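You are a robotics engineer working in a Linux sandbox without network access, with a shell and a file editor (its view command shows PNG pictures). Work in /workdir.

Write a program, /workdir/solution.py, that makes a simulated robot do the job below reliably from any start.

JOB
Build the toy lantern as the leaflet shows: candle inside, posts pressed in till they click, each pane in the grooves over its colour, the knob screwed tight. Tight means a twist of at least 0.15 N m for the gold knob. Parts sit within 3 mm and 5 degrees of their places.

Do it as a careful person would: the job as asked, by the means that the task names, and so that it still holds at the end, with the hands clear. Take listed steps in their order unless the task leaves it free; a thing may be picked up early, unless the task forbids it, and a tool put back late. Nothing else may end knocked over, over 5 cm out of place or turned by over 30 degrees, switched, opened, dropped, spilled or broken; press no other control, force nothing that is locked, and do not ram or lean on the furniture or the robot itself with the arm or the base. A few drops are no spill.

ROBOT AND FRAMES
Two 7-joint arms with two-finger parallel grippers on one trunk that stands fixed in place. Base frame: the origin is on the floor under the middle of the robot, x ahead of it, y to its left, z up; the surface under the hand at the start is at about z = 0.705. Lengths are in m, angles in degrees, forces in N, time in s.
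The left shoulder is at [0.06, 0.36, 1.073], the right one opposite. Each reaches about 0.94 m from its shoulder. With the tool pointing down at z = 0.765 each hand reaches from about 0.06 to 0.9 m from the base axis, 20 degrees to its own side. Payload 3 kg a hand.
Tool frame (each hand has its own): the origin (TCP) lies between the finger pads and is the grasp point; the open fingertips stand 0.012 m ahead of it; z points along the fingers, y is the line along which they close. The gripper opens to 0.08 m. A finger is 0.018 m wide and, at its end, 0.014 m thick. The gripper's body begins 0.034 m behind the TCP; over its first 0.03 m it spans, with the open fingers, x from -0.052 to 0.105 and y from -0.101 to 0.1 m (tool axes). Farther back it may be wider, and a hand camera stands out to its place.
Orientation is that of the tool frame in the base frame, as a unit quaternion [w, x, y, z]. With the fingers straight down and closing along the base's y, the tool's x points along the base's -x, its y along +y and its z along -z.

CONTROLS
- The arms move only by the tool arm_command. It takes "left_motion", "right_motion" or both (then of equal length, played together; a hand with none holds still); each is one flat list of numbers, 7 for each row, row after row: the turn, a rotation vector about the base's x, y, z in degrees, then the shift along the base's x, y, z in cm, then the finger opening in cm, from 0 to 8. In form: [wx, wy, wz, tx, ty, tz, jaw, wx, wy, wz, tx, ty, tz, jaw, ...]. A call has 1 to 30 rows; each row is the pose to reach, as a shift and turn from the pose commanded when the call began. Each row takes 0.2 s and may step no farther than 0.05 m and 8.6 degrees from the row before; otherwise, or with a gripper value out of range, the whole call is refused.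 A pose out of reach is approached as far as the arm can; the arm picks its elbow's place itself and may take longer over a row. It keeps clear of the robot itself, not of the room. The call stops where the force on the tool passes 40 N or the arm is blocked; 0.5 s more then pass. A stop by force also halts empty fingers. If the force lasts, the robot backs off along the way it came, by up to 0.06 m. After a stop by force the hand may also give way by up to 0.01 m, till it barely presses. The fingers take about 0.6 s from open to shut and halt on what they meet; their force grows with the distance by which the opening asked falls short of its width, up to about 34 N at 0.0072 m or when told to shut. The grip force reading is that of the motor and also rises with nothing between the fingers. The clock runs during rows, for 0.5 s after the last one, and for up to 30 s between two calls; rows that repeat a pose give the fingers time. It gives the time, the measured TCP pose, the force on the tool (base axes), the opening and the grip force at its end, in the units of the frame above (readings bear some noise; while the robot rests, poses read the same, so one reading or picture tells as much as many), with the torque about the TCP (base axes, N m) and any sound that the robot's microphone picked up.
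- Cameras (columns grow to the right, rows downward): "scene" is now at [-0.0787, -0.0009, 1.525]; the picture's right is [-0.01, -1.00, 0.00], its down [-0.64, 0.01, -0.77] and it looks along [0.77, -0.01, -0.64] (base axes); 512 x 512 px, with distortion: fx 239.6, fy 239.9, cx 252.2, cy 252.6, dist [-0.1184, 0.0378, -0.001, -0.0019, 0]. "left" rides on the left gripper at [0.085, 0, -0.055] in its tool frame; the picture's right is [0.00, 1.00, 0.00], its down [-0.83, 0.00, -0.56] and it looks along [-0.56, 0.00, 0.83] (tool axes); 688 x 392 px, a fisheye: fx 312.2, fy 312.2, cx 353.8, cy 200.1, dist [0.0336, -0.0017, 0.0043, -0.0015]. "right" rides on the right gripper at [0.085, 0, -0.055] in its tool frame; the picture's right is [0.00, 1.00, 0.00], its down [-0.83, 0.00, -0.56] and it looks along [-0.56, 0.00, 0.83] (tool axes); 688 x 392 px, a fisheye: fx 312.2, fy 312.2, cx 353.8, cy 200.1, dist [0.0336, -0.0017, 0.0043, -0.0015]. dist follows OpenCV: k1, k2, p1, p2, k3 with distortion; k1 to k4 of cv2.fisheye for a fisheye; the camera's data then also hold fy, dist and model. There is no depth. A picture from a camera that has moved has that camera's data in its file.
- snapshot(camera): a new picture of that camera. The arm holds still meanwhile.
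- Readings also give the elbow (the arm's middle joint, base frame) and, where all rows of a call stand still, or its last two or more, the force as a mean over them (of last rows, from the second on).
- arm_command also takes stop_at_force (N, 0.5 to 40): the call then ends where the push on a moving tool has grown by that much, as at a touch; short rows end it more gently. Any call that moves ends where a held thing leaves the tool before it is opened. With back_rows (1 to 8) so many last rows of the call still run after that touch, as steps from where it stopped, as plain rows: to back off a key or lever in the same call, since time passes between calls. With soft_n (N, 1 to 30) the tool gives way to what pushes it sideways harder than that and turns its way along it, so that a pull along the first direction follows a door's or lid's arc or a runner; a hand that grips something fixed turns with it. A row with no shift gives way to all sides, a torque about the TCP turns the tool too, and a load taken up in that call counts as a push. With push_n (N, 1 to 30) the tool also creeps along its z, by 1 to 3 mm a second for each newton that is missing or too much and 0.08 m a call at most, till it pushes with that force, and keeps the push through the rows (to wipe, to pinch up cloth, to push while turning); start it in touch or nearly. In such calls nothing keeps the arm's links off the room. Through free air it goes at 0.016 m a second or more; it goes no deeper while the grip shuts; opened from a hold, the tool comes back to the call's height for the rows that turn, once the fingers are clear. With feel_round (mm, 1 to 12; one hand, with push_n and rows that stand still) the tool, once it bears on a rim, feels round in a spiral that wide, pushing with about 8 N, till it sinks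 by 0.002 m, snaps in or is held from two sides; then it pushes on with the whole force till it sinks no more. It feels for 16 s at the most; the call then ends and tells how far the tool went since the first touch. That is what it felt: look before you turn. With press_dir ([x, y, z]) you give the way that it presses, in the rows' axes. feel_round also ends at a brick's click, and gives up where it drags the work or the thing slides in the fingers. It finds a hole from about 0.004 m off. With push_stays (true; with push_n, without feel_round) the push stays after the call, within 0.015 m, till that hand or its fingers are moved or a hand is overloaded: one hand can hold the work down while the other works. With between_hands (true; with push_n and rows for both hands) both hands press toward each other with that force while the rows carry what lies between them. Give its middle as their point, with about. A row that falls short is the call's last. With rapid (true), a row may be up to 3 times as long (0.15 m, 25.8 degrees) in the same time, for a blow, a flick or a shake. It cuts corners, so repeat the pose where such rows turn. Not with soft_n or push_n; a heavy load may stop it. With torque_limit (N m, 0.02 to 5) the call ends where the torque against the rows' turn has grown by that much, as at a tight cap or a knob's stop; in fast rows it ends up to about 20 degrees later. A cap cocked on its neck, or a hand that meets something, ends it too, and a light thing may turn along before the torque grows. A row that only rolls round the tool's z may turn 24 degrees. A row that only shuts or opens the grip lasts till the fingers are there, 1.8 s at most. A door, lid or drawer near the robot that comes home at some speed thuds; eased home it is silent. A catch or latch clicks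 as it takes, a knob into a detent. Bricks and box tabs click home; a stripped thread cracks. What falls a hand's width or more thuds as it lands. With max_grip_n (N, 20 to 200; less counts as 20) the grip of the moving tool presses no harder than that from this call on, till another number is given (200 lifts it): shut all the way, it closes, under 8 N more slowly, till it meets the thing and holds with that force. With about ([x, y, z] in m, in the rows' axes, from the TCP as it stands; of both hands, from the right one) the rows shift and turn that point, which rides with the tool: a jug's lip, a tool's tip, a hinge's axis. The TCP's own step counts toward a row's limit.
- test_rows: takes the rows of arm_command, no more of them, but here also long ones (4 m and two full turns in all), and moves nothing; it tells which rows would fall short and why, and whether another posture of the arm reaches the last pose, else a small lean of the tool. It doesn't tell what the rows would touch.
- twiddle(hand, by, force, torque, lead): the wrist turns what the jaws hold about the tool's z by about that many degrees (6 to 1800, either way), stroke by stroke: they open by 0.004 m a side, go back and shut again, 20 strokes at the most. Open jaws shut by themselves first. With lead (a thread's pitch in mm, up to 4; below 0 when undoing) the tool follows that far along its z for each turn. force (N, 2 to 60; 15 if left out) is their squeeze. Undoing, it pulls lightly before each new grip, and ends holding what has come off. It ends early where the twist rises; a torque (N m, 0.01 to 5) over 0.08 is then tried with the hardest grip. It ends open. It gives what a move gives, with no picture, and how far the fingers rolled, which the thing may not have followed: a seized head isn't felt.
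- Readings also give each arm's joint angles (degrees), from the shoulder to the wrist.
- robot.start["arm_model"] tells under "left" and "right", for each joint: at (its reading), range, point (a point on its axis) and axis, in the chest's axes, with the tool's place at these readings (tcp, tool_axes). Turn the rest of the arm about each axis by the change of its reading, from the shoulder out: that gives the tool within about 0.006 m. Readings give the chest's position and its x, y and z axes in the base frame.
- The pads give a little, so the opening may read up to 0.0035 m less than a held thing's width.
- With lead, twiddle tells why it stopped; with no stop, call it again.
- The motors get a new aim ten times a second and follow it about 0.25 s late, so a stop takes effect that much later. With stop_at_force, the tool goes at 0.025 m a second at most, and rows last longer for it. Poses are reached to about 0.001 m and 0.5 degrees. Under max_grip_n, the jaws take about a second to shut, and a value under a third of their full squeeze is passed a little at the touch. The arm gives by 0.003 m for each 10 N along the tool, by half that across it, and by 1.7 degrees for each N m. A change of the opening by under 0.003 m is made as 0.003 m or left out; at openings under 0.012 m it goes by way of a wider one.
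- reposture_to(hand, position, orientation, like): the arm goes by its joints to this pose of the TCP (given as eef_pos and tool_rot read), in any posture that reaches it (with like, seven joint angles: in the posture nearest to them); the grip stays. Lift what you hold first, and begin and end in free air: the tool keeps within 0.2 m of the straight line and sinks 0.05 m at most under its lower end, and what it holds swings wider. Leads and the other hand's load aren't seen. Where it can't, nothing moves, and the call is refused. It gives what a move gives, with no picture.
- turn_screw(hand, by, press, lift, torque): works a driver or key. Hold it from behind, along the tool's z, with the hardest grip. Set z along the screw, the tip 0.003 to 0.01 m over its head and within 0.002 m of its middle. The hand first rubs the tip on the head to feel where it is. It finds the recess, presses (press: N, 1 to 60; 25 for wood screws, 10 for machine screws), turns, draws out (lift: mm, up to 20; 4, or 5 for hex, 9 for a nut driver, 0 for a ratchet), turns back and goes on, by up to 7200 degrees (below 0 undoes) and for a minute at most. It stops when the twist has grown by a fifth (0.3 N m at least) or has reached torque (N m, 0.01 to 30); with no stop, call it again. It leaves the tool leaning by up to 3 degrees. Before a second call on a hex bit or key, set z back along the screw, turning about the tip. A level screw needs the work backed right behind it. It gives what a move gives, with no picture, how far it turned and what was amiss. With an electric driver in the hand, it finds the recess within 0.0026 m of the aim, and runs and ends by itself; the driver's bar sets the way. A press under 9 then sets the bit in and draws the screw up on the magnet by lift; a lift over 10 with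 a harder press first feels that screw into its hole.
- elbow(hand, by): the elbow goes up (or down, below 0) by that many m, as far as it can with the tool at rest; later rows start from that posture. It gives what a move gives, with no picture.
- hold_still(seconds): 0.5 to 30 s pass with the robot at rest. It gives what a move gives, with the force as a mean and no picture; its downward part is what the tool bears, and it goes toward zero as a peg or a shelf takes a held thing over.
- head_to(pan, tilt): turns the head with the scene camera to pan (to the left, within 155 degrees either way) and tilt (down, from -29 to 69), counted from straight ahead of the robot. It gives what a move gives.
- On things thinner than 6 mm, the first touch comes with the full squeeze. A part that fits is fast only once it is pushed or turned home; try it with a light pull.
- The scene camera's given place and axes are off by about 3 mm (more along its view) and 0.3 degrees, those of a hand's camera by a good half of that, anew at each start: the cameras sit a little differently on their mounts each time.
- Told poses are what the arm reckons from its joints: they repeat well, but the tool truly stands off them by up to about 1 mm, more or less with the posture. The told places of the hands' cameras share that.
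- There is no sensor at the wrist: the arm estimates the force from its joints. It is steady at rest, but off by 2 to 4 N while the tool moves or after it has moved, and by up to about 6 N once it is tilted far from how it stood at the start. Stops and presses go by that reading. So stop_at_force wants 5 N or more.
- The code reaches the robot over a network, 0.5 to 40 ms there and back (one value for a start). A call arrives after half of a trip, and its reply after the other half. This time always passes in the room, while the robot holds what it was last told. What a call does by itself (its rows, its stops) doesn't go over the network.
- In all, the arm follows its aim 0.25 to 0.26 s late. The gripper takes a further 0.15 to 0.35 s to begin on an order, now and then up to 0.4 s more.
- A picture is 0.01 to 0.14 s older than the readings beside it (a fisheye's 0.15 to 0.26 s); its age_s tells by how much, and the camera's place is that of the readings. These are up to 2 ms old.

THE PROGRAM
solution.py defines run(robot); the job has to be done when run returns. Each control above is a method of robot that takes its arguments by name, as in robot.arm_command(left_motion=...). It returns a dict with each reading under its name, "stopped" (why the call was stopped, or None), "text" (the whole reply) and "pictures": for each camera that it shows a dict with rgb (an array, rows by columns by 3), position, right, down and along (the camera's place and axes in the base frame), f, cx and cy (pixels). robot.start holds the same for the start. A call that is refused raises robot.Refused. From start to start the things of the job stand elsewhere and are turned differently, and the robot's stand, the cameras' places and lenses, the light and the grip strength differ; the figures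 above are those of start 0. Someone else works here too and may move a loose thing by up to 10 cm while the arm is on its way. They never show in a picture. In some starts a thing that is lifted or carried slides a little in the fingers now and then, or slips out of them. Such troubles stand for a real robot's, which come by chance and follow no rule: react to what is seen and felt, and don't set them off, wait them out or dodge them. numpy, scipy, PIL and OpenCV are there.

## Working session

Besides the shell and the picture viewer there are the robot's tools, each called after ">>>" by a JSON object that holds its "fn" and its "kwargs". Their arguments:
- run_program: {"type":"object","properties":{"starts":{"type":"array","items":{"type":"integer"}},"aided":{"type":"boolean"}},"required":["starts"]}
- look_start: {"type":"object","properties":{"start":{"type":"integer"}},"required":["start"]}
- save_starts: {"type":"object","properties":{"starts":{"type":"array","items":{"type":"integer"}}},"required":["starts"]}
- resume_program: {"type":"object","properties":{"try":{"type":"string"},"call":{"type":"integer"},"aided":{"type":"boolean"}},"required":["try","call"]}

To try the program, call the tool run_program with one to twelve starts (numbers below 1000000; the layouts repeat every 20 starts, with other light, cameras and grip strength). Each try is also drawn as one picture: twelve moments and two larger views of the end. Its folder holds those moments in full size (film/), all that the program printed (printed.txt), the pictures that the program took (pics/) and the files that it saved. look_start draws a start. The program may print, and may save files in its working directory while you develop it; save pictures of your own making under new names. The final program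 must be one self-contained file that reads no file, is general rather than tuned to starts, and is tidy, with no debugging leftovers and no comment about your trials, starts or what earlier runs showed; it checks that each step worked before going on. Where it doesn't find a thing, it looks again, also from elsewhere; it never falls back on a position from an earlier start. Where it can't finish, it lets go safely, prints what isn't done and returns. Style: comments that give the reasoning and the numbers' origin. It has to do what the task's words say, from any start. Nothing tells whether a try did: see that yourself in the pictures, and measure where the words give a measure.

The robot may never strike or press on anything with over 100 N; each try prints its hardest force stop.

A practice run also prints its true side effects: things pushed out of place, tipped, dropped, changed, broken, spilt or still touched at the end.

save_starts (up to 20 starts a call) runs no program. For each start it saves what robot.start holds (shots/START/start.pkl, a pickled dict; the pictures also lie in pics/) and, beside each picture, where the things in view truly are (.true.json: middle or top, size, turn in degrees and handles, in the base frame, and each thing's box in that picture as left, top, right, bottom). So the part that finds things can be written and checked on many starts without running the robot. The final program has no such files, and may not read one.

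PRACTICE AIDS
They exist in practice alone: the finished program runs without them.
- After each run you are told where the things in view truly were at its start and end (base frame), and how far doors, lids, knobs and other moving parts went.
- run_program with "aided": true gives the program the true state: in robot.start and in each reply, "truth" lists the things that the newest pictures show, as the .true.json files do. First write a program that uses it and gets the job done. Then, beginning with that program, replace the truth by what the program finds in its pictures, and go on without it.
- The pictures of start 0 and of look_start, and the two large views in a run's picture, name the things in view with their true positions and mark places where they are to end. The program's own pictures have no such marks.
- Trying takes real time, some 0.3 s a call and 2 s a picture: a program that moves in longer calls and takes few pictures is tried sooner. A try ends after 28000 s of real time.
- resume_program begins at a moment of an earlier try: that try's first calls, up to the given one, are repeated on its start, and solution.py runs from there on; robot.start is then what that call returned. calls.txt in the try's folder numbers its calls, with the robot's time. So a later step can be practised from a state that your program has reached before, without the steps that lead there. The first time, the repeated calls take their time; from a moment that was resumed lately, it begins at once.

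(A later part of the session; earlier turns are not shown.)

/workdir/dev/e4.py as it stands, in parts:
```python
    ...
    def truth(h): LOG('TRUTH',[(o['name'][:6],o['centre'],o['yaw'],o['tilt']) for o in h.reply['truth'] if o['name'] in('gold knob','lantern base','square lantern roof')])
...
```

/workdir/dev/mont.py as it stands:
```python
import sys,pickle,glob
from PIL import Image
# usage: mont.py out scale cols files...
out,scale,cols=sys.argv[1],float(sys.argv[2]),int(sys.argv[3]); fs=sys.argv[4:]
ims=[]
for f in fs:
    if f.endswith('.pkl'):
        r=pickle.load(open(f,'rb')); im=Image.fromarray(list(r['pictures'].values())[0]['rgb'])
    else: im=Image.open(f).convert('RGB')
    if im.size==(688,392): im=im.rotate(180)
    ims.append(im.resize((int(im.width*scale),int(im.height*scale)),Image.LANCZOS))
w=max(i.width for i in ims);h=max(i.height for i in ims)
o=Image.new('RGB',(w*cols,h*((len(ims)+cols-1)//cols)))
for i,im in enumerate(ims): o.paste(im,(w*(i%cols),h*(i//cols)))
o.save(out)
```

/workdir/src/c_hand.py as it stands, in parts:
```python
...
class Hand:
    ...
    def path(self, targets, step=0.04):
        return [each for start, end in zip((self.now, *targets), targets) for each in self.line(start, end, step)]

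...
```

```bash
cd /workdir && ls runs/035_start407/pics | grep png | sort -n | tr '\n' ' ' | cut -c1-2500; ls runs/035_start407
```

```text
000_left.png 000_right.png 000_scene.png 005_right.png 009_right.png 012_right.png 015_right.png 019_left.png 022_left.png 026_left.png 029_left.png 033_right.png 036_right.png 040_right.png 046_left.png 049_left.png 053_left.png 057_left.png 063_left.png 072_left.png 075_left.png 085_left.png 089_left.png 093_left.png 102_left.png 105_left.png 114_left.png 117_left.png 121_left.png 130_left.png 133_left.png 141_left.png 144_left.png 149_left.png 157_left.png 160_left.png 169_left.png 172_left.png 177_left.png 184_left.png 188_left.png 196_left.png 201_right.png 205_right.png 213_right.png 216_right.png 228_right.png 231_right.png 235_right.png 243_right.png 246_right.png 257_right.png 260_right.png 264_right.png 273_right.png 276_right.png 287_right.png 290_right.png 294_right.png 303_right.png 306_right.png 317_right.png 320_right.png 324_right.png 332_right.png 335_right.png 341_right.png 347_left.png 353_left.png 361_left.png 364_left.png 371_left.png 376_right.png 383_right.png 390_right.png 393_right.png 401_right.png 406_left.png 412_left.png 420_left.png 423_left.png 554_left.png 557_left.png 560_left.png 566_right.png 569_right.png 572_right.png 575_right.png 578_left.png 581_left.png 584_left.png 587_left.png 590_right.png 594_right.png 597_right.png 600_right.png 603_left.png 606_left.png 609_left.png 612_left.png 615_right.png 618_right.png 621_right.png 625_right.png 630_left.png 633_left.png 636_left.png 639_left.png 644_right.png 647_right.png 650_right.png 653_right.png 659_left.png 662_left.png 665_left.png 668_left.png 673_right.png 676_right.png 679_right.png 682_right.png 685_left.png 688_left.png 692_left.png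 695_left.png 698_right.png 701_right.png 704_right.png 707_right.png 712_left.png 715_left.png 718_left.png 721_left.png 727_right.png 730_right.png 733_right.png 736_right.png 741_left.png 744_left.png 747_left.png 750_left.png 753_left.png 758_left.png 762_left.png 766_left.png 771_left.png 778_left.png 783_right.png 786_right.png 789_right.png 792_right.png 797_right.png 800_right.png 803_right.png 806_right.png 812_right.png 815_right.png 818_right.png 821_right.png 
calls.txt
film
film.png
fits.txt
log.txt
pics
printed.txt
solution.py
states.txt
truth.txt
views.txt
```

```bash
cd /workdir && P=runs/035_start407/pics; python3 dev/mont.py /tmp/m.png 1 2 $P/423_left.png $P/554_left.png $P/560_left.png $P/581_left.png
```

```text
(no output)
```

View /tmp/m.png

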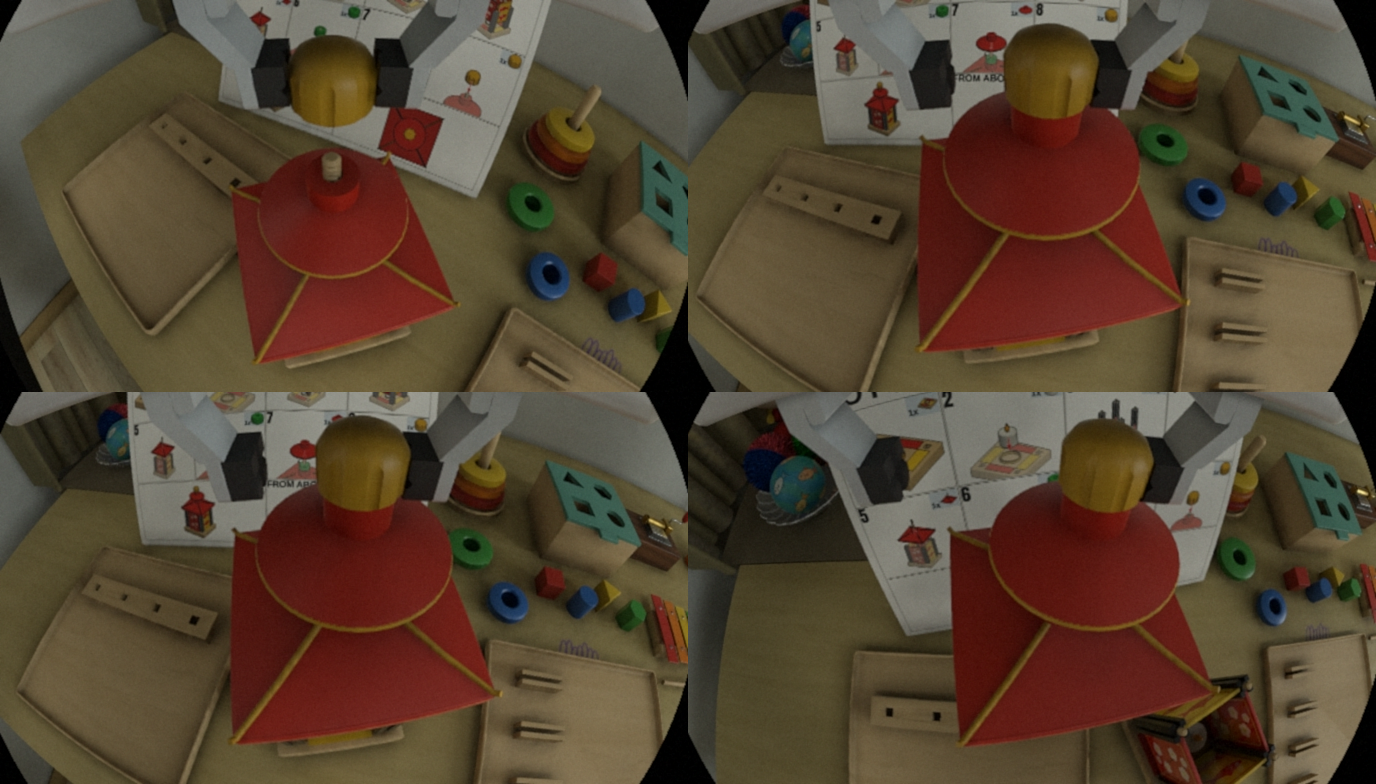

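```bash
cd /workdir && cat > dev/t30.py <<'E'
import glob,re,json,os,numpy as np,sys
for d in sorted(glob.glob('/workdir/runs/0[2-9]*')):
    if len(sys.argv)>1 and not any(a in d for a in sys.argv[1:]): continue
    if not os.path.exists(d+'/log.txt') or not os.path.exists(d+'/truth.txt'): continue
    s=open(d+'/log.txt').read()
    if '< screw' not in s: continue
    a,b=s.split('< screw',1)
    a=a[a.rindex('> screw'):]
    rows=re.findall(r'c(\d+) t\d+ \w \[(.*?)\] F (.*?) Tz (\S+) w (\S+).*?(T\[.*?\])?(?: tilt|\n| E )',a)
    tz=np.array([float(r[3]) for r in rows]); z=[float(r[1].split()[2]) for r in rows]
    T={}
    for l in open(d+'/truth.txt'):
        c,t=json.loads(l); T[c]={o[0]:o for o in t}
    after=[int(x) for x in re.findall(r'c(\d+) t',b)[:3]]
    k=[T.get(c,{}).get('gold knob') for c in [int(rows[-1][0])]+after]
    mv=[np.round(1000*(np.array(x[1])-k[0][1])).astype(int).tolist() if x and k[0] else None for x in k[1:]]
    n=sum(float(r[2].split()[2])>7.9 for r in rows)
    print(d[-12:],b[:6].strip(),'steps',n,rows[-3][5],'max8 %.2f'%max(np.convolve(tz,np.ones(4)/4,'valid')),'lvl %.2f'%np.median(tz[:40]),mv)
E
python3 dev/t30.py
```

```text
/020_start47 True steps 40 T[2, -1, -1] max8 0.81 lvl 0.15 [[0, 0, -1], [0, 0, -1], [0, 0, -1]]
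/020_start48 True steps 23 T[0, 0, -1] max8 0.32 lvl -0.06 [[0, -1, 0], [0, -1, 0], [0, -1, 0]]
/020_start49 True steps 27 T[0, -1, 0] max8 0.49 lvl 0.05 [[0, 0, 0], [0, 0, 0], [0, 0, 0]]
023_start103 True steps 9 T[1, 0, 5] max8 0.34 lvl 0.12 [[0, -1, 0], [0, -1, 0], [0, -1, 0]]
023_start116 True steps 33 T[1, 0, -1] max8 0.24 lvl -0.07 [[0, 0, 0], [0, 0, 0], [0, 0, 0]]
024_start101 True steps 17 T[2, 0, -1] max8 0.35 lvl 0.01 [[0, 0, 0], [0, 0, 0], [0, 0, 0]]
024_start103 True steps 18 T[0, 0, 4] max8 0.72 lvl 0.13 [[-1, 0, 0], [-1, 0, 0], [-1, 0, 0]]
024_start105 True steps 17 T[-1, 0, -1] max8 0.40 lvl 0.04 [[0, 0, 0], [0, 0, 0], [0, 0, 0]]
024_start106 True steps 9 T[-1, 0, 1] max8 0.29 lvl -0.02 [[0, 0, 0], [0, 0, 0], [0, 0, 0]]
024_start107 True steps 18 T[3, 0, -1] max8 0.37 lvl -0.01 [[0, 0, 0], [0, 0, 0], [0, 0, 0]]
024_start119 True steps 15 T[2, -1, 4] max8 0.16 lvl -0.11 [[0, 0, 0], [0, 0, 0], [0, 0, 0]]
028_start301 True steps 16 T[1, 0, -1] max8 0.44 lvl 0.01 [[0, 0, 0], [0, 0, 0], [0, 0, 0]]
028_start304 True steps 8 T[0, 0, 1] max8 0.43 lvl 0.14 [[0, 0, 0], [0, 0, 0], [0, 0, 0]]
028_start306 True steps 12 T[0, 0, 0] max8 0.37 lvl -0.01 [[0, 0, 0], [0, 0, 0], [0, 0, 0]]
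028_start307 True steps 15 T[2, 0, -1] max8 0.42 lvl 0.06 [[1, 0, 0], [1, 0, 0], [1, 0, 0]]
028_start309 True steps 18 T[0, 0, -1] max8 0.61 lvl 0.11 [[0, 0, 0], [0, 0, 0], [0, 0, 0]]
028_start311 True steps 18 T[0, 0, -1] max8 0.35 lvl -0.03 [[0, 0, 0], [0, 0, 0], [0, 0, 0]]
028_start313 True steps 9 T[-1, 0, -1] max8 0.26 lvl -0.05 [[0, 0, 0], [0, 0, 0], [0, 0, 0]]
028_start314 True steps 18 T[3, 0, 3] max8 0.57 lvl 0.23 [[0, 0, 0], [0, 0, 0], [0, 0, 0]]
029_start320 True steps 18 T[0, 0, 4] max8 0.27 lvl -0.06 [[-1, 0, -1], [-1, 0, -1], [-1, 0, -1]]
029_start323 True steps 16 T[-2, 0, 4] max8 0.37 lvl 0.06 [[-1, 0, 0], [-1, 0, 0], [-1, 0, 0]]
029_start325 True steps 22 T[0, 0, 4] max8 0.46 lvl 0.04 [[0, 0, 0], [0, 0, 0], [0, 0, 0]]
029_start328 True steps 17 T[0, 0, -1] max8 0.30 lvl -0.11 [[0, 0, 0], [0, 0, 0], [0, 0, 0]]
029_start330 True steps 11 T[0, 0, -1] max8 0.32 lvl -0.10 [[0, 1, 0], [0, 1, 0], [0, 1, 0]]
029_start335 True steps 17 T[-1, 0, 0] max8 0.34 lvl 0.02 [[0, 0, 0], [0, 0, 0], [0, 0, 0]]
029_start336 True steps 11 T[0, 0, 3] max8 0.49 lvl 0.18 [[1, 1, 0], [1, 1, 0], [1, 1, 0]]
029_start338 True steps 23 T[9, 0, 3] max8 0.40 lvl 0.07 [[-1, 1, -1], [-1, 1, -1], [-1, 1, -1]]
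029_start339 True steps 7 T[0, 1, 0] max8 0.41 lvl 0.12 [[0, 0, 0], [0, 0, 0], [0, 0, 0]]
030_start337 True steps 17 T[-1, 0, -2] max8 0.52 lvl 0.13 [[1, -2, 1], [3, -8, 2], [0, 0, 0]]
031_start240 True steps 11 T[2, 0, -3] max8 0.30 lvl 0.03 [[-1, 2, 0], [-3, 8, 1], [-6, 6, 7]]
035_start401 True steps 18 T[-2, 0, -1] max8 0.59 lvl 0.24 [[0, 0, -1], [0, 0, -1], [0, 0, -1]]
035_start402 True steps 8 T[2, 0, 4] max8 0.44 lvl 0.00 [[0, 0, -1], [0, 0, -1], [0, 0, -1]]
035_start403 True steps 18 T[1, 0, 4] max8 0.51 lvl 0.15 [[1, -1, -1], [1, -1, -1], [1, -1, -1]]
035_start404 True steps 13 T[1, -1, -1] max8 0.41 lvl 0.05 [[0, 0, -1], [0, 0, -1], [0, 0, -1]]
035_start406 True steps 17 T[1, 0, 0] max8 0.51 lvl 0.10 [[0, 0, -3], [0, 0, -3], [0, 0, -3]]
035_start407 True steps 39 T[2, 0, -2] max8 0.57 lvl 0.03 [[1, -3, 1], [3, -8, 2], [3, -10, 31]]
035_start409 True steps 16 T[-1, 0, 4] max8 0.26 lvl -0.06 [[1, -1, 0], [1, -1, -2], [1, -1, -2]]
035_start410 True steps 10 T[-1, 0, -1] max8 0.36 lvl 0.11 [[0, 0, -1], [0, 0, -1], [0, 0, -1]]
035_start419 True steps 17 T[0, -1, -2] max8 0.35 lvl -0.01 [[0, 0, -1], [0, 0, -1], [0, 0, -1]]
```

```bash
cd /workdir && cat > dev/t31.py <<'E'
import glob,re,json,os,numpy as np,sys
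w=lambda a:(a+180)%360-180
for d in sorted(glob.glob('/workdir/runs/0[2-9]*')):
    if not any(a in d for a in sys.argv[1:]): continue
    s=open(d+'/log.txt').read()
    if '< screw' not in s: continue
    a=s.split('< screw',1)[0]
    a=a[a.rindex('> enter'):]
    rows=re.findall(r'c(\d+) t\d+ \w \[(.*?)\] F (.*?) Tz (\S+) w (\S+)',a)
    T={}
    for l in open(d+'/truth.txt'):
        c,t=json.loads(l); T[c]={o[0]:o for o in t}
    turned=0; rel=0; last=None; out=[]; lvl=np.median([float(r[3]) for r in rows[:40]])
    for c,p,F,tz,wd in rows:
        p=[float(x) for x in p.split()]; t=T.get(int(c),{})
        r=(t['gold knob'][2]-t['square lantern roof'][2]) if 'gold knob' in t and 'square lantern roof' in t else None
        if last and float(wd)<30 and last[1]<30:
            dy=(last[0]-p[5]+10)%360-10; turned+=dy
            if r is not None and last[2] is not None: rel+=(last[2]-r+10)%360-10
            if turned>2130: out.append((turned,rel,float(tz)-lvl,p[2]))
        last=(p[5],float(wd),r)
    z0=out[0][3]; final=out[-3][1]
    print(d[-12:],'final rel %d'%final,' '.join('%d/%d/%.0f/%.1f'%(a-2160,b-final,100*c,z-z0) for a,b,c,z in out[:-2][:19:1] if 1)[:330])
E
python3 dev/t31.py 035_ 029_
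```

```text
029_start320 final rel 2175 -24/-46/-3/0.0 -9/-30/4/-0.1 4/-17/20/-0.1 6/-16/17/-0.1 8/-15/12/-0.2 10/-14/15/-0.2 12/-12/25/-0.2 14/-11/27/-0.2 16/-10/25/-0.2 18/-9/32/0.0 33/-2/33/-0.3 35/-1/27/-0.3 37/-1/30/-0.3 39/-1/27/-0.3 41/-1/19/-0.4 43/-1/28/-0.4 45/0/39/-0.3
029_start323 final rel 2177 -24/-43/-10/0.0 51/-1/14/-0.4 67/-1/13/-0.5 69/-1/20/-0.5 71/-1/15/-0.4 72/0/25/-0.4 74/0/23/-0.3 77/0/33/-0.3 79/0/33/-0.3 80/-1/31/-0.4 94/-1/27/-0.3 96/0/30/-0.3 98/0/28/-0.3 100/0/22/-0.3 102/0/19/-0.5 104/0/16/-0.5 107/0/17/-0.5
029_start325 final rel 2176 -25/-43/3/0.0 -10/-28/4/0.0 4/-14/27/-0.1 6/-13/35/-0.1 8/-12/38/-0.1 10/-11/43/-0.1 12/-9/48/-0.1 14/-8/39/-0.1 16/-7/38/0.0 18/-6/35/0.0 33/-1/24/0.0 35/-2/25/0.0 37/-2/20/0.0 39/-2/4/0.0 41/-2/10/0.0 56/-1/21/0.1 58/-1/28/0.0 60/-1/4/0.0 62/-1/20/0.0
029_start328 final rel 2175 -25/-43/8/0.0 -10/-28/4/-0.1 4/-20/14/-1.7 6/-19/10/-1.9 8/-18/20/-2.1 9/-17/28/-2.2 12/-15/40/-2.2 14/-14/34/-2.3 15/-12/18/-2.3 17/-11/20/-2.4 32/-1/22/-3.0 35/-1/26/-3.3 37/-1/29/-3.5 38/-1/46/-3.5 40/-1/44/-3.5 42/-1/40/-3.4 44/0/42/-3.4
029_start330 final rel 2169 -24/-37/-26/0.0 -9/-22/19/0.0 -7/-21/3/-0.2 -5/-19/-4/-0.3 9/-13/0/-2.1 23/-2/22/-2.9 25/-1/37/-3.0 28/-1/14/-3.3 29/-1/31/-3.5 31/-1/45/-3.7 34/-1/33/-3.7 35/0/41/-3.6
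029_start335 final rel 2171 -25/-41/-4/0.0 -10/-26/2/0.0 4/-15/18/-0.9 6/-14/22/-1.1 7/-13/16/-1.2 10/-12/22/-1.4 12/-11/26/-1.6 14/-10/34/-1.8 15/-8/30/-1.9 17/-7/24/-2.1 33/-1/26/-2.9 35/-1/32/-3.1 37/-1/15/-3.3 39/-1/12/-3.6 40/-1/22/-3.7 43/-1/28/-3.9 44/0/42/-4.0
029_start336 final rel 2172 -24/-38/16/0.0 -9/-23/2/-0.1 4/-10/0/-0.1 19/-1/29/-0.2 21/-1/31/-0.5 23/0/37/-0.5 25/-1/19/-0.6 27/-1/14/-0.4 29/0/15/-0.5 31/0/29/-0.4
029_start338 final rel 2171 -24/-38/-2/0.0 -10/-23/-2/-0.1 4/-10/24/-0.3 6/-9/24/-0.3 8/-8/25/-0.3 10/-7/26/-0.4 12/-8/20/-0.4 14/-8/14/-0.3 16/-7/22/-0.4 18/-8/20/-0.4 33/-3/26/-0.3 35/-3/26/-0.3 37/-3/20/-0.3 39/-3/26/-0.2 41/-3/22/-0.1 43/-3/22/-0.2 45/-3/18/0.1 47/-2/9/0.0 62/-1/31/-0.1
029_start339 final rel 2167 -25/-34/-4/0.0 -10/-19/-1/-0.1 4/-9/2/-1.3 18/-5/24/-2.4 20/-4/29/-2.6 22/-2/25/-2.6 24/-2/30/-2.5 26/0/28/-2.5 28/0/24/-2.8 30/0/24/-3.0
035_start401 final rel 2175 -25/-43/17/0.0 -10/-28/2/-0.1 4/-15/24/-0.5 6/-14/17/-0.8 8/-12/10/-0.8 10/-11/11/-0.9 12/-9/29/-1.0 14/-8/25/-1.3 16/-7/26/-1.4 18/-5/29/-1.5 33/-1/27/-2.2 35/0/29/-2.2 37/0/8/-2.1 39/0/22/-2.2 41/0/26/-2.3 42/0/34/-2.3 45/0/44/-2.4 47/0/34/-2.8
035_start402 final rel 2171 -26/-44/-2/0.0 -11/-28/8/0.0 2/-14/5/-0.1 17/-4/38/-0.1 19/-3/42/-0.1 21/-2/40/-0.1 23/-1/44/-0.1 25/0/39/-0.1 27/1/36/-0.1 29/0/34/0.1 31/0/28/0.1
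035_start403 final rel 2177 -26/-44/7/0.0 102/-2/10/-0.7 103/-2/-4/0.5 114/-1/23/-0.5 129/-1/19/-0.8 131/-1/15/-0.8 133/-1/28/-0.8 135/-1/29/-0.8 137/0/19/-0.8 139/0/33/-0.8 141/0/27/-0.8 143/0/16/-0.8 158/0/13/-0.4 160/-1/24/-0.5 162/-1/34/-0.5 164/0/41/-0.6 166/0/37/-0.7 168/0/37/-0.7 170/0/34/-0.7
035_start404 final rel 2170 -25/-43/-5/0.0 -10/-29/12/-0.3 -8/-27/20/-0.4 -6/-26/16/-0.6 -4/-24/24/-0.6 -2/-22/12/-0.7 12/-9/18/-0.9 14/-8/32/-1.2 15/-8/38/-1.3 17/-6/32/-1.4 19/-4/32/-1.7 21/-3/36/-1.8 23/-1/36/-1.9 25/0/44/-1.9
035_start406 final rel 2176 -25/-43/-11/0.0 -10/-28/0/0.1 4/-13/29/0.0 6/-13/25/-0.2 8/-13/18/-0.5 10/-12/20/-0.8 12/-13/30/-1.0 14/-13/30/-1.4 16/-11/22/-1.5 18/-10/32/-1.7 32/0/63/-2.1 35/-1/43/-2.3 36/-1/35/-2.4 38/0/28/-2.5 41/0/22/-2.6 43/0/13/-2.7 45/0/18/-2.9 47/0/16/-3.1
035_start407 final rel 2183 -25/-50/-4/0.0 -10/-35/1/-0.1 4/-20/24/0.0 5/-18/30/0.0 7/-17/38/0.0 10/-17/18/0.0 11/-16/24/-0.3 14/-16/24/-0.3 16/-16/34/-0.3 17/-16/26/0.0 33/-15/10/0.0 34/-15/28/0.0 36/-15/16/0.1 39/-15/10/0.1 40/-15/6/0.1 55/-15/16/0.5 57/-14/18/0.5 60/-14/8/0.0 61/-14/12/-0.2
035_start409 final rel 2177 -25/-40/3/0.0 -10/-25/5/-0.2 4/-12/11/-0.3 19/-4/16/-0.2 21/-5/17/-0.5 23/-5/18/-0.5 25/-5/12/-0.3 40/0/30/-0.3 42/0/31/-0.3 44/0/30/-0.3 46/0/27/-0.3 48/0/21/-0.3 50/0/18/-0.3 52/1/26/-0.3 54/0/15/-0.3
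035_start410 final rel 2169 -26/-42/5/0.0 -11/-27/-6/-0.5 3/-14/-1/-1.1 18/-3/16/-1.9 20/-2/17/-1.9 22/-2/14/-2.1 24/-1/13/-2.4 26/-1/20/-2.6 27/-1/21/-2.6 30/-1/30/-2.6 32/0/23/-2.5
035_start419 final rel 2172 -26/-39/6/0.0 -11/-24/-4/-0.1 3/-9/17/-0.3 5/-8/26/-0.4 7/-6/24/-0.5 8/-5/31/-0.5 10/-3/34/-0.7 13/-2/22/-1.0 14/-2/21/-1.5 17/-2/16/-2.2 32/-2/32/-3.8 34/-1/38/-3.9 35/-2/41/-4.1 37/-1/33/-4.1 39/-1/36/-4.3 42/0/20/-4.5 43/0/25/-4.6 45/0/27/-4.6
```

```bash
cd /workdir && awk '/> build_in bead/{f=1} f' runs/035_start417/log.txt | cut -c1-330 | grep -v "^   fit\|^> find\|^> survey" | sed 's/ F [-0-9. ]* Tz [-0-9.]*//' | head -60
```

```text
> build_in bead 
> fetch bead 
> drag_clear bead 
> sight right bead
    c275 t501 r [429.5 112.8 970.6 0.0 0.0 64.9] w 0.0    E 132 J -70 -31 116 112 34 58 -35
   refine bead [75] [430.2 114.8 710.0 0.0 0.0 0.0] d [0.1 1.9 -0.1 0.0 0.0 0.0] 0.83
    c277 t503 r [430.2 114.6 971.0 0.2 -0.2 30.4] w 0.0    E 131 J -66 -37 110 111 40 61 -4
    c278 t506 r [431.0 114.3 890.8 0.2 -0.2 30.3] w 0.0    E 128 J -72 -43 119 113 48 54 -8
    c279 t510 r [430.1 114.8 813.1 0.1 -0.1 29.9] w 0.0    E 124 J -78 -49 127 112 54 48 -11
    c280 t514 r [429.8 115.1 752.8 0.1 -0.1 29.9] w 0.0    E 121 J -82 -56 133 109 60 44 -14
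   refine bead [75, 76] [430.5 114.6 709.9 0.0 0.0 0.0] d [0.3 -0.2 -0.1 0.0 0.0 0.0] 0.82
< sight True 
    c282 t527 r [429.9 114.9 738.4 -0.2 0.3 30.3] w 0.0 row 10 (right hand): TOUCH   E 119 J -83 -57 134 108 61 44 -14
    c283 t528 r [429.9 115.0 738.3 -0.0 0.1 30.3] w 0.0    E 119 J -83 -57 134 108 61 44 -14
    c284 t532 r [446.7 174.2 738.1 -0.3 0.2 30.2] w 0.0    E 116 J -86 -64 134 94 58 50 -7
    c285 t536 r [460.3 230.6 738.1 -0.3 0.2 30.2] w 0.0    E 113 J -91 -70 134 78 55 56 0
    c286 t536 r [460.0 231.0 750.1 -0.2 0.2 30.2] w 0.0    E 113 J -90 -69 133 79 55 56 0
   NOREACH right [460.0 -120.0 1020.0 0.0 15.0 0.0] right hand would fall short: row 6 (row 6: the arm would meet the other arm; short by 0.023 m and 0.0 degrees; another posture of the arm reaches the last pose)
   NOREACH right [460.0 -420.0 1020.0 0.0 15.0 0.0] right hand would fall short: row 6 (row 6: the arm would meet the other arm; short by 0.023 m and 0.0 degrees; another posture of the arm reaches the last pose)
    c287 t538 r [459.6 231.0 934.8 -0.1 0.2 30.3] w 79.6  ['right hand out of reach, approached as far as the arm can: row 5 (row 5: the arm would meet the other arm; short by 0.008 m and 0.0 degrees)']  E 122 J -84 -54 122 82 47 70 2
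   REPOSTURE right
    c288 t542 r [459.9 -420.3 1019.7 0.3 14.9 -0.2] w 79.6    E 140 J -1 -13 -7 138 -3 69 -5
    c289 t545 r [460.0 -120.1 1020.6 -0.0 14.8 0.2] w 79.6    E 139 J 15 -3 13 128 8 68 24
    c291 t547 r [660.4 -120.3 1019.6 -0.0 15.1 0.4] w 79.6    E 131 J 13 29 9 83 1 82 21
    c293 t550 r [659.9 -419.7 1019.8 0.0 15.2 -0.1] w 79.6    E 134 J -5 21 0 95 -1 79 -5
    c295 t552 r [459.4 -420.4 1020.5 -0.1 14.9 -0.1] w 79.6    E 140 J -6 -13 -2 138 -2 69 -6
    c297 t555 l [459.7 119.5 1020.1 0.2 14.9 0.0] w 80.0    E 138 J -54 -17 78 127 23 73 12
    c299 t558 l [660.3 120.4 1020.1 0.1 14.9 0.0] w 80.0    E 127 J -119 -44 121 81 38 91 1
    c301 t560 l [660.4 421.2 1020.4 0.1 14.9 0.1] w 80.0    E 130 J -134 -39 114 94 30 86 -26
    c303 t563 l [460.2 420.3 1020.4 0.1 14.9 0.0] w 80.0    E 136 J -77 -31 65 137 24 74 -29
< find_lantern True [601.7 -69.4 729.5 0.0 0.0 -56.0]
< find_parts True bead[460.2 218.0 710.1 0.0 0.0 0.0] round roof[623.9 -360.6 709.6 0.0 0.0 0.0] knob[429.8 307.9 710.3 0.0 0.0 0.0] trays 2
> sight left bead
    c305 t578 l [459.9 218.4 971.6 -0.1 0.1 -65.0] w 44.9    E 137 J -45 -28 65 147 34 51 -70
   refine bead [85] [460.8 217.4 705.0 0.0 0.0 0.0] d [0.5 -0.5 -5.1 0.0 0.0 0.0] 0.97
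    c307 t580 l [461.0 218.4 971.4 0.4 0.0 -29.8] w 44.9    E 135 J -51 -34 70 146 40 55 -40
    c308 t584 l [460.7 218.0 892.2 0.4 0.0 -30.1] w 44.9    E 136 J -66 -26 90 149 43 40 -41
    c309 t587 l [461.0 217.3 812.7 -0.2 0.2 -30.0] w 44.9    E 133 J -91 -30 120 146 57 31 -51
    c310 t591 l [461.0 217.9 747.9 -0.2 0.2 -30.0] w 44.9    E 128 J -103 -39 135 141 72 28 -61
   refine bead [85, 86] [460.3 219.0 710.0 0.0 0.0 0.0] d [-0.4 1.6 5.0 0.0 0.0 0.0] 0.89
< sight True 
> grip left bead
    c312 t592 l [460.2 219.8 742.7 0.4 0.0 -30.1] w 44.9    E 128 J -103 -40 135 141 73 28 -62
    c313 t594 l [459.9 218.6 725.8 -0.1 -0.2 -29.7] w 44.9    E 126 J -105 -42 138 139 78 27 -64
    c314 t595 l [459.9 218.6 725.8 -0.1 -0.2 -29.7] w 26.9    E 126 J -105 -42 138 139 78 27 -64
< grip True 
> lift left 
    c315 t596 l [460.8 218.7 750.1 -0.1 -0.2 -29.7] w 26.9   T[0, 0, 8] tilt 0 E 128 J -103 -38 135 142 72 28 -61
> aim left 
    c316 t601 l [600.4 -69.7 978.6 -0.2 -0.2 -26.1] w 26.9   T[-1, 0, 8] tilt 0 E 126 J -96 -48 118 88 44 71 -11
    c318 t602 l [601.5 -69.8 971.9 0.3 -0.2 -26.1] w 26.9   T[-1, 0, 8] tilt 0 E 125 J -97 -49 119 88 44 70 -11
> enter left 
    c320 t605 l [601.4 -69.9 943.8 -0.1 -0.1 -26.6] w 26.9   T[-1, 0, 8] tilt 0 E 124 J -97 -50 120 89 46 68 -13
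    c321 t606 l [601.3 -69.9 943.8 -0.1 -0.1 -26.1] w 26.9   T[-1, 0, 8] tilt 0 E 124 J -97 -50 120 89 46 68 -12
    c322 t608 l [601.3 -70.5 927.1 -0.1 -0.1 -26.1] w 26.9   T[1, 0, 8] tilt 0 E 124 J -97 -52 121 89 47 66 -13
< enter True 
> press_home left 
    c323 t610 l [600.6 -70.5 894.4 -0.1 -0.1 -26.1] w 26.9   T[-1, 0, 7] tilt 0 E 122 J -98 -54 123 90 49 64 -14
< press_home True 
> let_go left
```

```bash
cd /workdir && awk '/> build_in knob/{f=1} f' runs/035_start417/log.txt | cut -c1-400 | sed 's/ F [-0-9. ]* Tz [-0-9.]*//' | head -60
```

```text
> build_in knob 
> fetch knob 
> sight left knob
    c404 t768 r [459.2 -420.2 1020.2 0.3 14.9 0.3] w 40.6    E 140 J -5 -13 -3 138 -2 69 -7
    c405 t771 l [635.9 166.1 975.4 25.9 36.6 -34.7] w 46.0    E 117 J -127 -66 116 56 30 121 -37
   refine knob [115] [427.6 309.4 705.0 0.0 0.0 0.0] d [-2.4 1.9 -5.4 0.0 0.0 0.0] 1.00
   fit sight [115] [427.6 309.4 705.0 0.0 0.0 0.0] d [-0.0 0.0 0.0 0.0 0.0 0.0] 1.00
    c407 t773 l [431.5 309.9 974.7 -0.2 45.3 -0.1] w 46.0    E 127 J -97 -51 92 122 33 108 -31
    c408 t776 l [431.7 310.4 894.6 -0.0 45.0 -0.2] w 46.0    E 124 J -102 -55 102 124 40 100 -32
    c409 t780 l [431.3 309.7 815.8 -0.0 45.0 -0.2] w 46.0    E 120 J -107 -60 112 124 47 94 -33
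    c410 t784 l [432.0 308.7 754.5 0.1 45.0 0.3] w 46.0    E 117 J -111 -65 119 121 52 90 -33
   refine knob [115, 116] [430.5 307.9 710.3 0.0 0.0 0.0] d [2.9 -1.5 5.3 0.0 0.0 0.0] 0.78
   fit sight [116] [430.4 307.9 710.5 0.0 0.0 0.0] d [-0.0 0.0 0.2 0.0 0.0 0.0] 0.72
    c412 t784 l [434.2 308.3 760.9 0.1 45.0 0.3] w 46.0    E 117 J -111 -65 118 121 51 90 -33
    c413 t786 l [434.5 308.5 759.9 -0.1 45.0 -0.3] w 46.0    E 117 J -112 -65 118 121 51 91 -33
   refine knob [116, 117] [430.5 307.9 710.3 0.0 0.0 0.0] d [-0.0 0.0 0.0 0.0 0.0 0.0] 0.73
   fit sight [117] [430.4 307.9 710.4 0.0 0.0 0.0] d [-0.0 -0.0 0.1 0.0 0.0 0.0] 0.71
< sight True 
> grip left knob
    c415 t787 l [434.5 309.2 755.1 -0.1 45.0 -0.3] w 46.0    E 117 J -112 -65 119 120 52 90 -33
    c416 t789 l [434.7 307.3 726.9 0.1 45.0 0.3] w 46.0    E 115 J -113 -68 122 119 54 88 -33
    c417 t790 l [434.7 307.2 727.0 0.1 45.0 0.3] w 26.5    E 115 J -113 -68 122 119 54 88 -33
< grip True 
> lift left 
    c418 t791 l [434.4 307.5 750.9 0.1 45.0 0.3] w 26.5   T[-1, 0, 7] tilt 0 E 117 J -112 -66 119 120 52 90 -33
> aim left 
    c419 t795 l [543.2 -32.1 978.5 37.3 25.3 -56.1] w 26.5   T[-1, 0, 7] tilt 0 E 115 J -114 -68 121 45 30 126 -34
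   fit see_grip [118] [543.3 -32.7 978.5 0.0 0.0 -56.0] d [0.1 0.2 0.3 0.0 0.0 0.0] 0.69
   fit see_grip [118] [543.2 -32.7 980.2 0.0 0.0 -56.0] d [0.1 0.1 2.0 0.0 0.0 0.0] 0.76
   fit see_lantern [118] [601.4 -71.8 729.0 0.0 -0.0 -55.6] d [1.7 -1.2 -0.0 0.0 0.0 0.5] 0.91
   NOREACH left [603.6 -75.2 929.7 37.1 25.5 -55.6] left hand would fall short: row 1, 2, 3, 4 (row 1: the arm is stretched; short by 0.026 m and 0.0 degrees; no clear posture reaches the last pose from here; it does with the tool turned by [-25.0, -17.0, 0.0] degrees about the bas
    c421 t797 l [541.1 -32.5 977.3 37.5 25.7 -55.2] w 26.5   T[-1, 0, 7] tilt 0 E 115 J -113 -68 120 45 30 126 -33
   fit see_grip [119] [541.0 -33.0 976.9 0.0 0.0 -55.5] d [0.0 0.0 -0.0 0.0 0.0 0.0] 0.68
   fit see_grip [119] [541.0 -33.0 975.8 -0.0 -0.0 -55.5] d [0.0 -0.0 -1.1 0.0 -0.0 -0.0] 0.66
   fit see_lantern [119] [601.2 -72.0 729.0 0.0 -0.0 -56.2] d [0.1 -0.3 -0.0 0.0 0.0 -0.7] 0.80
   NOREACH left [603.3 -75.5 929.7 37.4 25.0 -56.2] left hand would fall short: row 1, 2, 3, 4 (row 1: the arm is stretched; short by 0.026 m and 0.0 degrees; no clear posture reaches the last pose from here; it does with the tool turned by [-9.0, -24.0, -15.0] degrees about the ba
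    c423 t799 l [541.6 -32.8 977.8 37.1 24.9 -55.7] w 26.5   T[-1, -1, 7] tilt 0 E 116 J -112 -67 120 47 30 124 -34
   fit see_grip [120] [541.6 -33.8 977.6 -0.0 -0.0 -56.0] d [0.2 -0.0 -0.1 0.0 -0.0 -0.0] 0.70
   fit see_grip [120] [541.5 -33.8 977.1 0.1 0.1 -56.0] d [0.1 -0.1 -0.5 -0.0 0.1 -0.0] 0.68
   fit see_lantern [120] [601.3 -72.3 729.0 0.0 -0.0 -56.2] d [0.3 -0.0 0.0 0.0 0.0 -0.0] 0.82
   NOREACH left [603.4 -75.6 929.8 37.4 25.0 -56.3] left hand would fall short: row 1, 2, 3, 4 (row 1: the arm is stretched; short by 0.025 m and 0.0 degrees; no clear posture reaches the last pose from here; it does with the tool turned by [-25.0, -17.0, 0.0] degrees about the bas
    c425 t800 l [541.2 -33.0 976.5 37.5 25.0 -56.5] w 26.5   T[-1, 0, 7] tilt 0 E 115 J -113 -68 120 46 30 125 -35
   fit see_grip [121] [540.9 -33.7 976.6 0.1 0.0 -56.5] d [-0.2 -0.0 0.1 0.0 0.1 0.0] 0.68
   fit see_grip [121] [541.0 -33.7 975.8 0.0 0.0 -56.5] d [-0.2 0.0 -0.8 0.0 0.0 0.0] 0.69
   fit see_lantern [121] [601.2 -72.2 729.0 -0.0 -0.0 -55.8] d [-0.1 -0.1 -0.0 -0.0 -0.0 0.4] 0.92
   NOREACH left [603.3 -75.7 929.7 37.2 25.3 -55.9] left hand would fall short: row 1, 2, 3, 4 (row 1: the arm is stretched; short by 0.026 m and 0.0 degrees; no clear posture reaches the last pose from here; it does with the tool turned by [-25.0, -17.0, 0.0] degrees about the bas
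    c427 t802 l [541.2 -33.0 976.4 37.7 25.3 -55.8] w 26.5   T[-1, 0, 6] tilt 0 E 115 J -113 -68 120 45 30 126 -34
   fit see_grip [122] [541.1 -33.9 976.4 -0.1 -0.0 -56.0] d [0.0 -0.0 -0.1 0.0 -0.1 -0.0] 0.71
   fit see_grip [122] [541.1 -33.9 976.5 -0.0 -0.0 -56.0] d [0.1 -0.0 -0.0 0.0 -0.0 -0.0] 0.68
   fit see_lantern [122] [601.6 -72.5 729.0 0.0 0.0 -55.8] d [0.5 0.2 0.0 -0.0 0.0 0.0] 0.80
   NOREACH left [603.8 -75.9 929.8 37.3 25.3 -55.9] left hand would fall short: row 1, 2, 3, 4 (row 1: the arm is stretched; short by 0.026 m and 0.0 degrees; no clear posture reaches the last pose from here; it does with the tool turned by [-25.0, -17.0, 0.0] degrees about the bas
> clear_away
> put_back left
    c429 t806 l [434.1 308.7 775.9 -0.1 45.2 0.3] w 26.5   T[-1, 0, 7] tilt 0 E 119 J -111 -62 117 122 49 91 -32
    c430 t809 l [435.1 308.1 727.1 -0.2 44.8 0.2] w 26.5 row 11 (left hand): TOUCH  T[-1, 0, 7] tilt 0 E 115 J -114 -67 122 119 54 88 -33
> let_go left
    c431 t810 l [435.1 308.1 727.1 -0.2 44.8 0.2] w 31.6    E 115 J -114 -67 122 119 54 88 -33
    c432 t811 l [435.1 308.1 727.1 -0.2 44.8 0.2] w 45.6    E 115 J -114 -67 122 119 54 88 -33
    c433 t813 l [435.1 308.3 757.7 -0.2 44.8 0.2] w 45.6    E 117 J -112 -64 119 121 51 90 -33
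    c434 t816 l [459.7 419.5 1021.1 -0.1 15.2 -0.3] w 45.6    E 130 J -89 -50 72 135 38 84 -43
```

```bash
cd /workdir && cat dev/story.py; python3 dev/story.py 035_start401 035_start417 035_start419 | cut -c1-260
```

```text
# story.py RUN..: the steps in which something was dropped
import sys,re
for run in sys.argv[1:]:
    print('==',run)
    for s in open(f'/workdir/runs/{run}/log.txt').read().split('> build_in ')[1:]:
        if 'DROP' not in s and '> survey' not in s: continue
        name=s.split('\n')[0].strip(); out=[]
        for l in s.split('\n'):
            if l.startswith('DROP'): out.append('DROP'+l.split('row')[1])
            elif l.startswith('< find_parts'):
                f=[m for m in re.findall(r'([a-z ]+\[[^]]*\](?:FALLEN)?)',l[12:]) if m.strip().startswith(name) and ('FALLEN' in m or name not in ('post','red pane','yellow pane'))]
                out.append('found'+(''.join(m[m.index('['):] for m in f) or ' -'))
            elif l.startswith('<') and (' False' in l or 'inspect' in l or 'holds_fast' in l): out.append(l[2:].strip())
            elif re.match(r'> (hand_on|put_back|take_again|sight|shove)',l): out.append(' '.join(l[2:].split()[:2]))
            elif 'out of reach' in l: out.append('REACH')
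            elif 'passed its limit' in l: out.append('FORCE')
            elif 'first touch' in l: out.append('FEEL')
        print(' ',name+':',' | '.join(out)[:900])
== 035_start401
  post: sight left | found - | sight left | FEEL | inspect -0.3
== 035_start417
  post: sight left | found[598.6 203.1 732.7 -17.4 -20.1 -2.6]FALLEN | sight left | FEEL | inspect -0.7
  bead: sight right | REACH | found - | sight left | inspect 0.0
  round roof: sight right | sight False | found - | sight right | found - | sight right | inspect 0.0
== 035_start419
  knob: sight right | find_lantern False [715.0 -73.6 729.4 -0.1 -0.1 6.1] | found - | sight right | inspect 0.4
```

```bash
cd /workdir && awk '/> build_in knob/{f=1} f' runs/035_start419/log.txt | cut -c1-200 | sed 's/ F [-0-9. ]* Tz [-0-9.]*//' | head -64; grep -h -o " E [0-9]* " runs/035_*/log.txt | sort -k2 -n | uniq -c | head -8
```

```text
> build_in knob 
> fetch knob 
> drag_clear knob 
> sight right knob
    c296 t527 l [460.6 495.4 1019.7 0.0 15.1 -0.2] w 45.0    E 139 J 34 -15 -49 135 -15 71 -6
    c297 t530 r [527.4 175.9 971.0 -0.2 0.1 64.7] w 0.0    E 128 J 27 38 29 83 -19 64 -6
   refine knob [75] [527.1 177.8 705.0 0.0 0.0 0.0] d [-0.0 1.4 -5.3 0.0 0.0 0.0] 1.00
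   fit sight [75] [527.2 177.8 705.0 0.0 0.0 0.0] d [0.0 0.0 0.0 0.0 0.0 0.0] 1.00
    c299 t532 r [527.4 177.3 971.5 -0.1 0.3 29.9] w 0.0    E 128 J 32 37 23 83 -15 63 27
    c300 t535 r [527.8 178.1 892.4 -0.1 -0.1 30.1] w 0.0    E 126 J 33 42 21 86 -17 55 28
    c301 t539 r [527.3 177.6 814.8 -0.1 0.4 30.0] w 0.0    E 122 J 33 50 20 85 -20 49 30
    c302 t542 r [526.9 177.1 754.6 -0.1 -0.1 30.0] w 0.0    E 118 J 34 56 18 83 -22 44 31
   refine knob [75, 76] [527.1 176.2 710.4 0.0 0.0 0.0] d [-0.1 -1.6 5.3 0.0 0.0 0.0] 0.89
   fit sight [76] [527.3 176.2 710.4 0.0 0.0 0.0] d [0.2 0.1 0.0 0.0 0.0 0.0] 0.87
    c304 t543 r [528.4 176.6 760.6 -0.1 -0.1 30.0] w 0.0    E 119 J 34 56 18 83 -22 45 30
    c305 t545 r [526.4 176.2 760.6 0.4 0.3 30.1] w 0.0    E 119 J 34 56 19 84 -21 44 30
   refine knob [76, 77] [527.8 176.6 710.1 0.0 0.0 0.0] d [0.8 0.5 -0.3 0.0 0.0 0.0] 0.81
   fit sight [77] [527.7 176.7 710.1 0.0 0.0 0.0] d [-0.1 0.1 0.1 0.0 0.0 0.0] 0.85
< sight True 
    c307 t562 r [528.1 176.4 745.1 0.1 0.0 30.0] w 0.0 row 11 (right hand): TOUCH   E 118 J 34 57 18 82 -22 44 30
    c308 t564 r [528.2 176.7 745.0 0.1 -0.1 30.0] w 0.0    E 118 J 34 58 18 82 -22 44 30
    c309 t567 r [574.3 149.8 744.9 0.3 0.3 30.0] w 0.0    E 116 J 31 60 18 78 -21 46 25
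    c310 t568 r [575.2 148.7 757.7 0.1 0.0 30.0] w 0.0    E 117 J 31 58 18 79 -21 46 25
> survey 
    c311 t572 r [459.3 -119.4 1020.5 -0.5 14.9 0.1] w 79.6    E 139 J 11 -3 17 128 8 69 24
    c313 t574 r [660.9 -120.8 1020.2 0.0 15.1 0.0] w 79.6    E 131 J 10 29 13 83 -1 82 22
    c315 t577 r [660.6 -419.8 1019.9 0.0 15.1 0.0] w 79.6    E 134 J -8 21 4 95 -2 79 -4
    c317 t579 r [460.5 -420.7 1020.5 0.0 15.2 0.0] w 79.6    E 140 J -10 -12 2 138 -2 70 -7
    c319 t583 l [459.8 121.0 1019.8 0.0 15.1 -0.2] w 80.0    E 139 J 52 -3 -23 128 6 68 26
    c321 t585 l [659.2 120.2 1020.2 -0.1 15.1 0.2] w 80.0    E 131 J 41 31 -27 83 18 84 12
    c323 t588 l [658.9 419.2 1020.3 -0.0 15.1 0.2] w 80.0    E 133 J 25 25 -35 95 12 80 -13
    c325 t590 l [460.6 419.3 1019.8 0.1 14.9 -0.2] w 80.0    E 140 J 32 -16 -38 138 -11 70 1
> find_lantern 
< find_lantern False [715.0 -73.6 729.4 -0.1 -0.1 6.1]
> find_parts 
< find_parts True knob[562.5 156.4 710.4 0.0 0.0 0.0] trays 2
> sight right knob
    c327 t600 l [459.2 476.0 1020.1 -0.0 15.3 0.2] w 80.0    E 139 J 28 -14 -42 136 -13 71 -5
    c328 t604 r [562.4 156.3 971.6 -0.1 0.1 64.8] w 45.6    E 127 J 25 39 28 80 -19 65 -9
   refine knob [86] [562.6 158.0 705.0 0.0 0.0 0.0] d [0.1 1.5 -5.4 0.0 0.0 0.0] 1.00
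   fit sight [86] [562.6 158.0 705.0 0.0 0.0 0.0] d [-0.0 -0.0 -0.0 0.0 0.0 0.0] 1.00
    c330 t606 r [562.9 157.7 971.5 0.2 0.1 30.0] w 45.6    E 127 J 30 38 22 80 -14 64 23
    c331 t609 r [563.3 158.0 892.8 0.1 0.1 30.3] w 45.6    E 125 J 30 44 20 83 -16 56 24
    c332 t613 r [562.9 158.4 814.7 -0.3 0.2 29.8] w 45.6    E 121 J 32 51 18 82 -18 50 26
    c333 t617 r [563.1 157.5 754.4 0.2 -0.3 29.8] w 45.6    E 118 J 33 57 16 80 -19 45 26
   refine knob [86, 87] [562.8 156.5 710.4 0.0 0.0 0.0] d [0.2 -1.4 5.4 0.0 0.0 0.0] 0.87
   fit sight [87] [563.0 156.6 710.3 0.0 0.0 0.0] d [0.1 0.1 -0.0 0.0 0.0 0.0] 0.85
    c335 t618 r [562.8 156.4 760.7 0.2 0.1 30.3] w 45.6    E 118 J 33 57 16 80 -19 46 25
    c336 t619 r [562.6 157.0 759.9 -0.3 0.2 30.3] w 45.6    E 118 J 33 57 16 80 -19 46 26
   refine knob [87, 88] [563.2 156.8 710.0 0.0 0.0 0.0] d [0.4 0.3 -0.4 0.0 0.0 0.0] 0.85
   fit sight [88] [563.2 156.9 710.0 0.0 0.0 0.0] d [0.0 0.1 -0.0 0.0 0.0 0.0] 0.88
< sight True 
> grip right knob
    c338 t620 r [563.6 156.8 755.3 -0.3 0.2 29.8] w 45.6    E 117 J 33 58 16 79 -19 46 26
    c339 t622 r [563.2 156.8 723.8 0.2 -0.2 29.7] w 45.6    E 116 J 34 61 15 78 -20 43 26
    c340 t623 r [563.3 156.8 723.9 0.2 -0.2 29.7] w 27.0    E 116 J 34 61 15 78 -20 43 26
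< grip True 
> lift right 
    c341 t624 r [563.7 156.5 748.0 0.2 -0.2 29.7] w 27.0   T[1, 0, 2] tilt 0 E 117 J 32 58 17 80 -21 45 27
> aim right 
    c342 t628 r [631.2 53.2 976.0 0.1 0.2 100.1] w 27.0   T[1, -1, 2] tilt 0 E 128 J 12 37 32 85 -20 64 -53
    c343 t631 r [715.1 -73.5 976.3 0.1 0.1 -173.6] w 27.0   T[2, 1, 2] tilt 0 E 126 J -8 44 44 81 -31 68 -147
   fit see_grip [89] [714.2 -73.4 977.0 -0.0 -0.1 -173.6] d [0.4 0.1 0.8 0.0 0.1 0.0] 0.74
   fit see_grip [89] [714.9 -73.2 977.6 0.0 -0.0 -173.6] d [-0.2 0.0 1.5 0.0 0.0 0.0] 0.73
      6  E 110 
      9  E 111 
      4  E 112 
      5  E 113 
     14  E 114 
     26  E 115 
     31  E 116 
     36  E 117 
```

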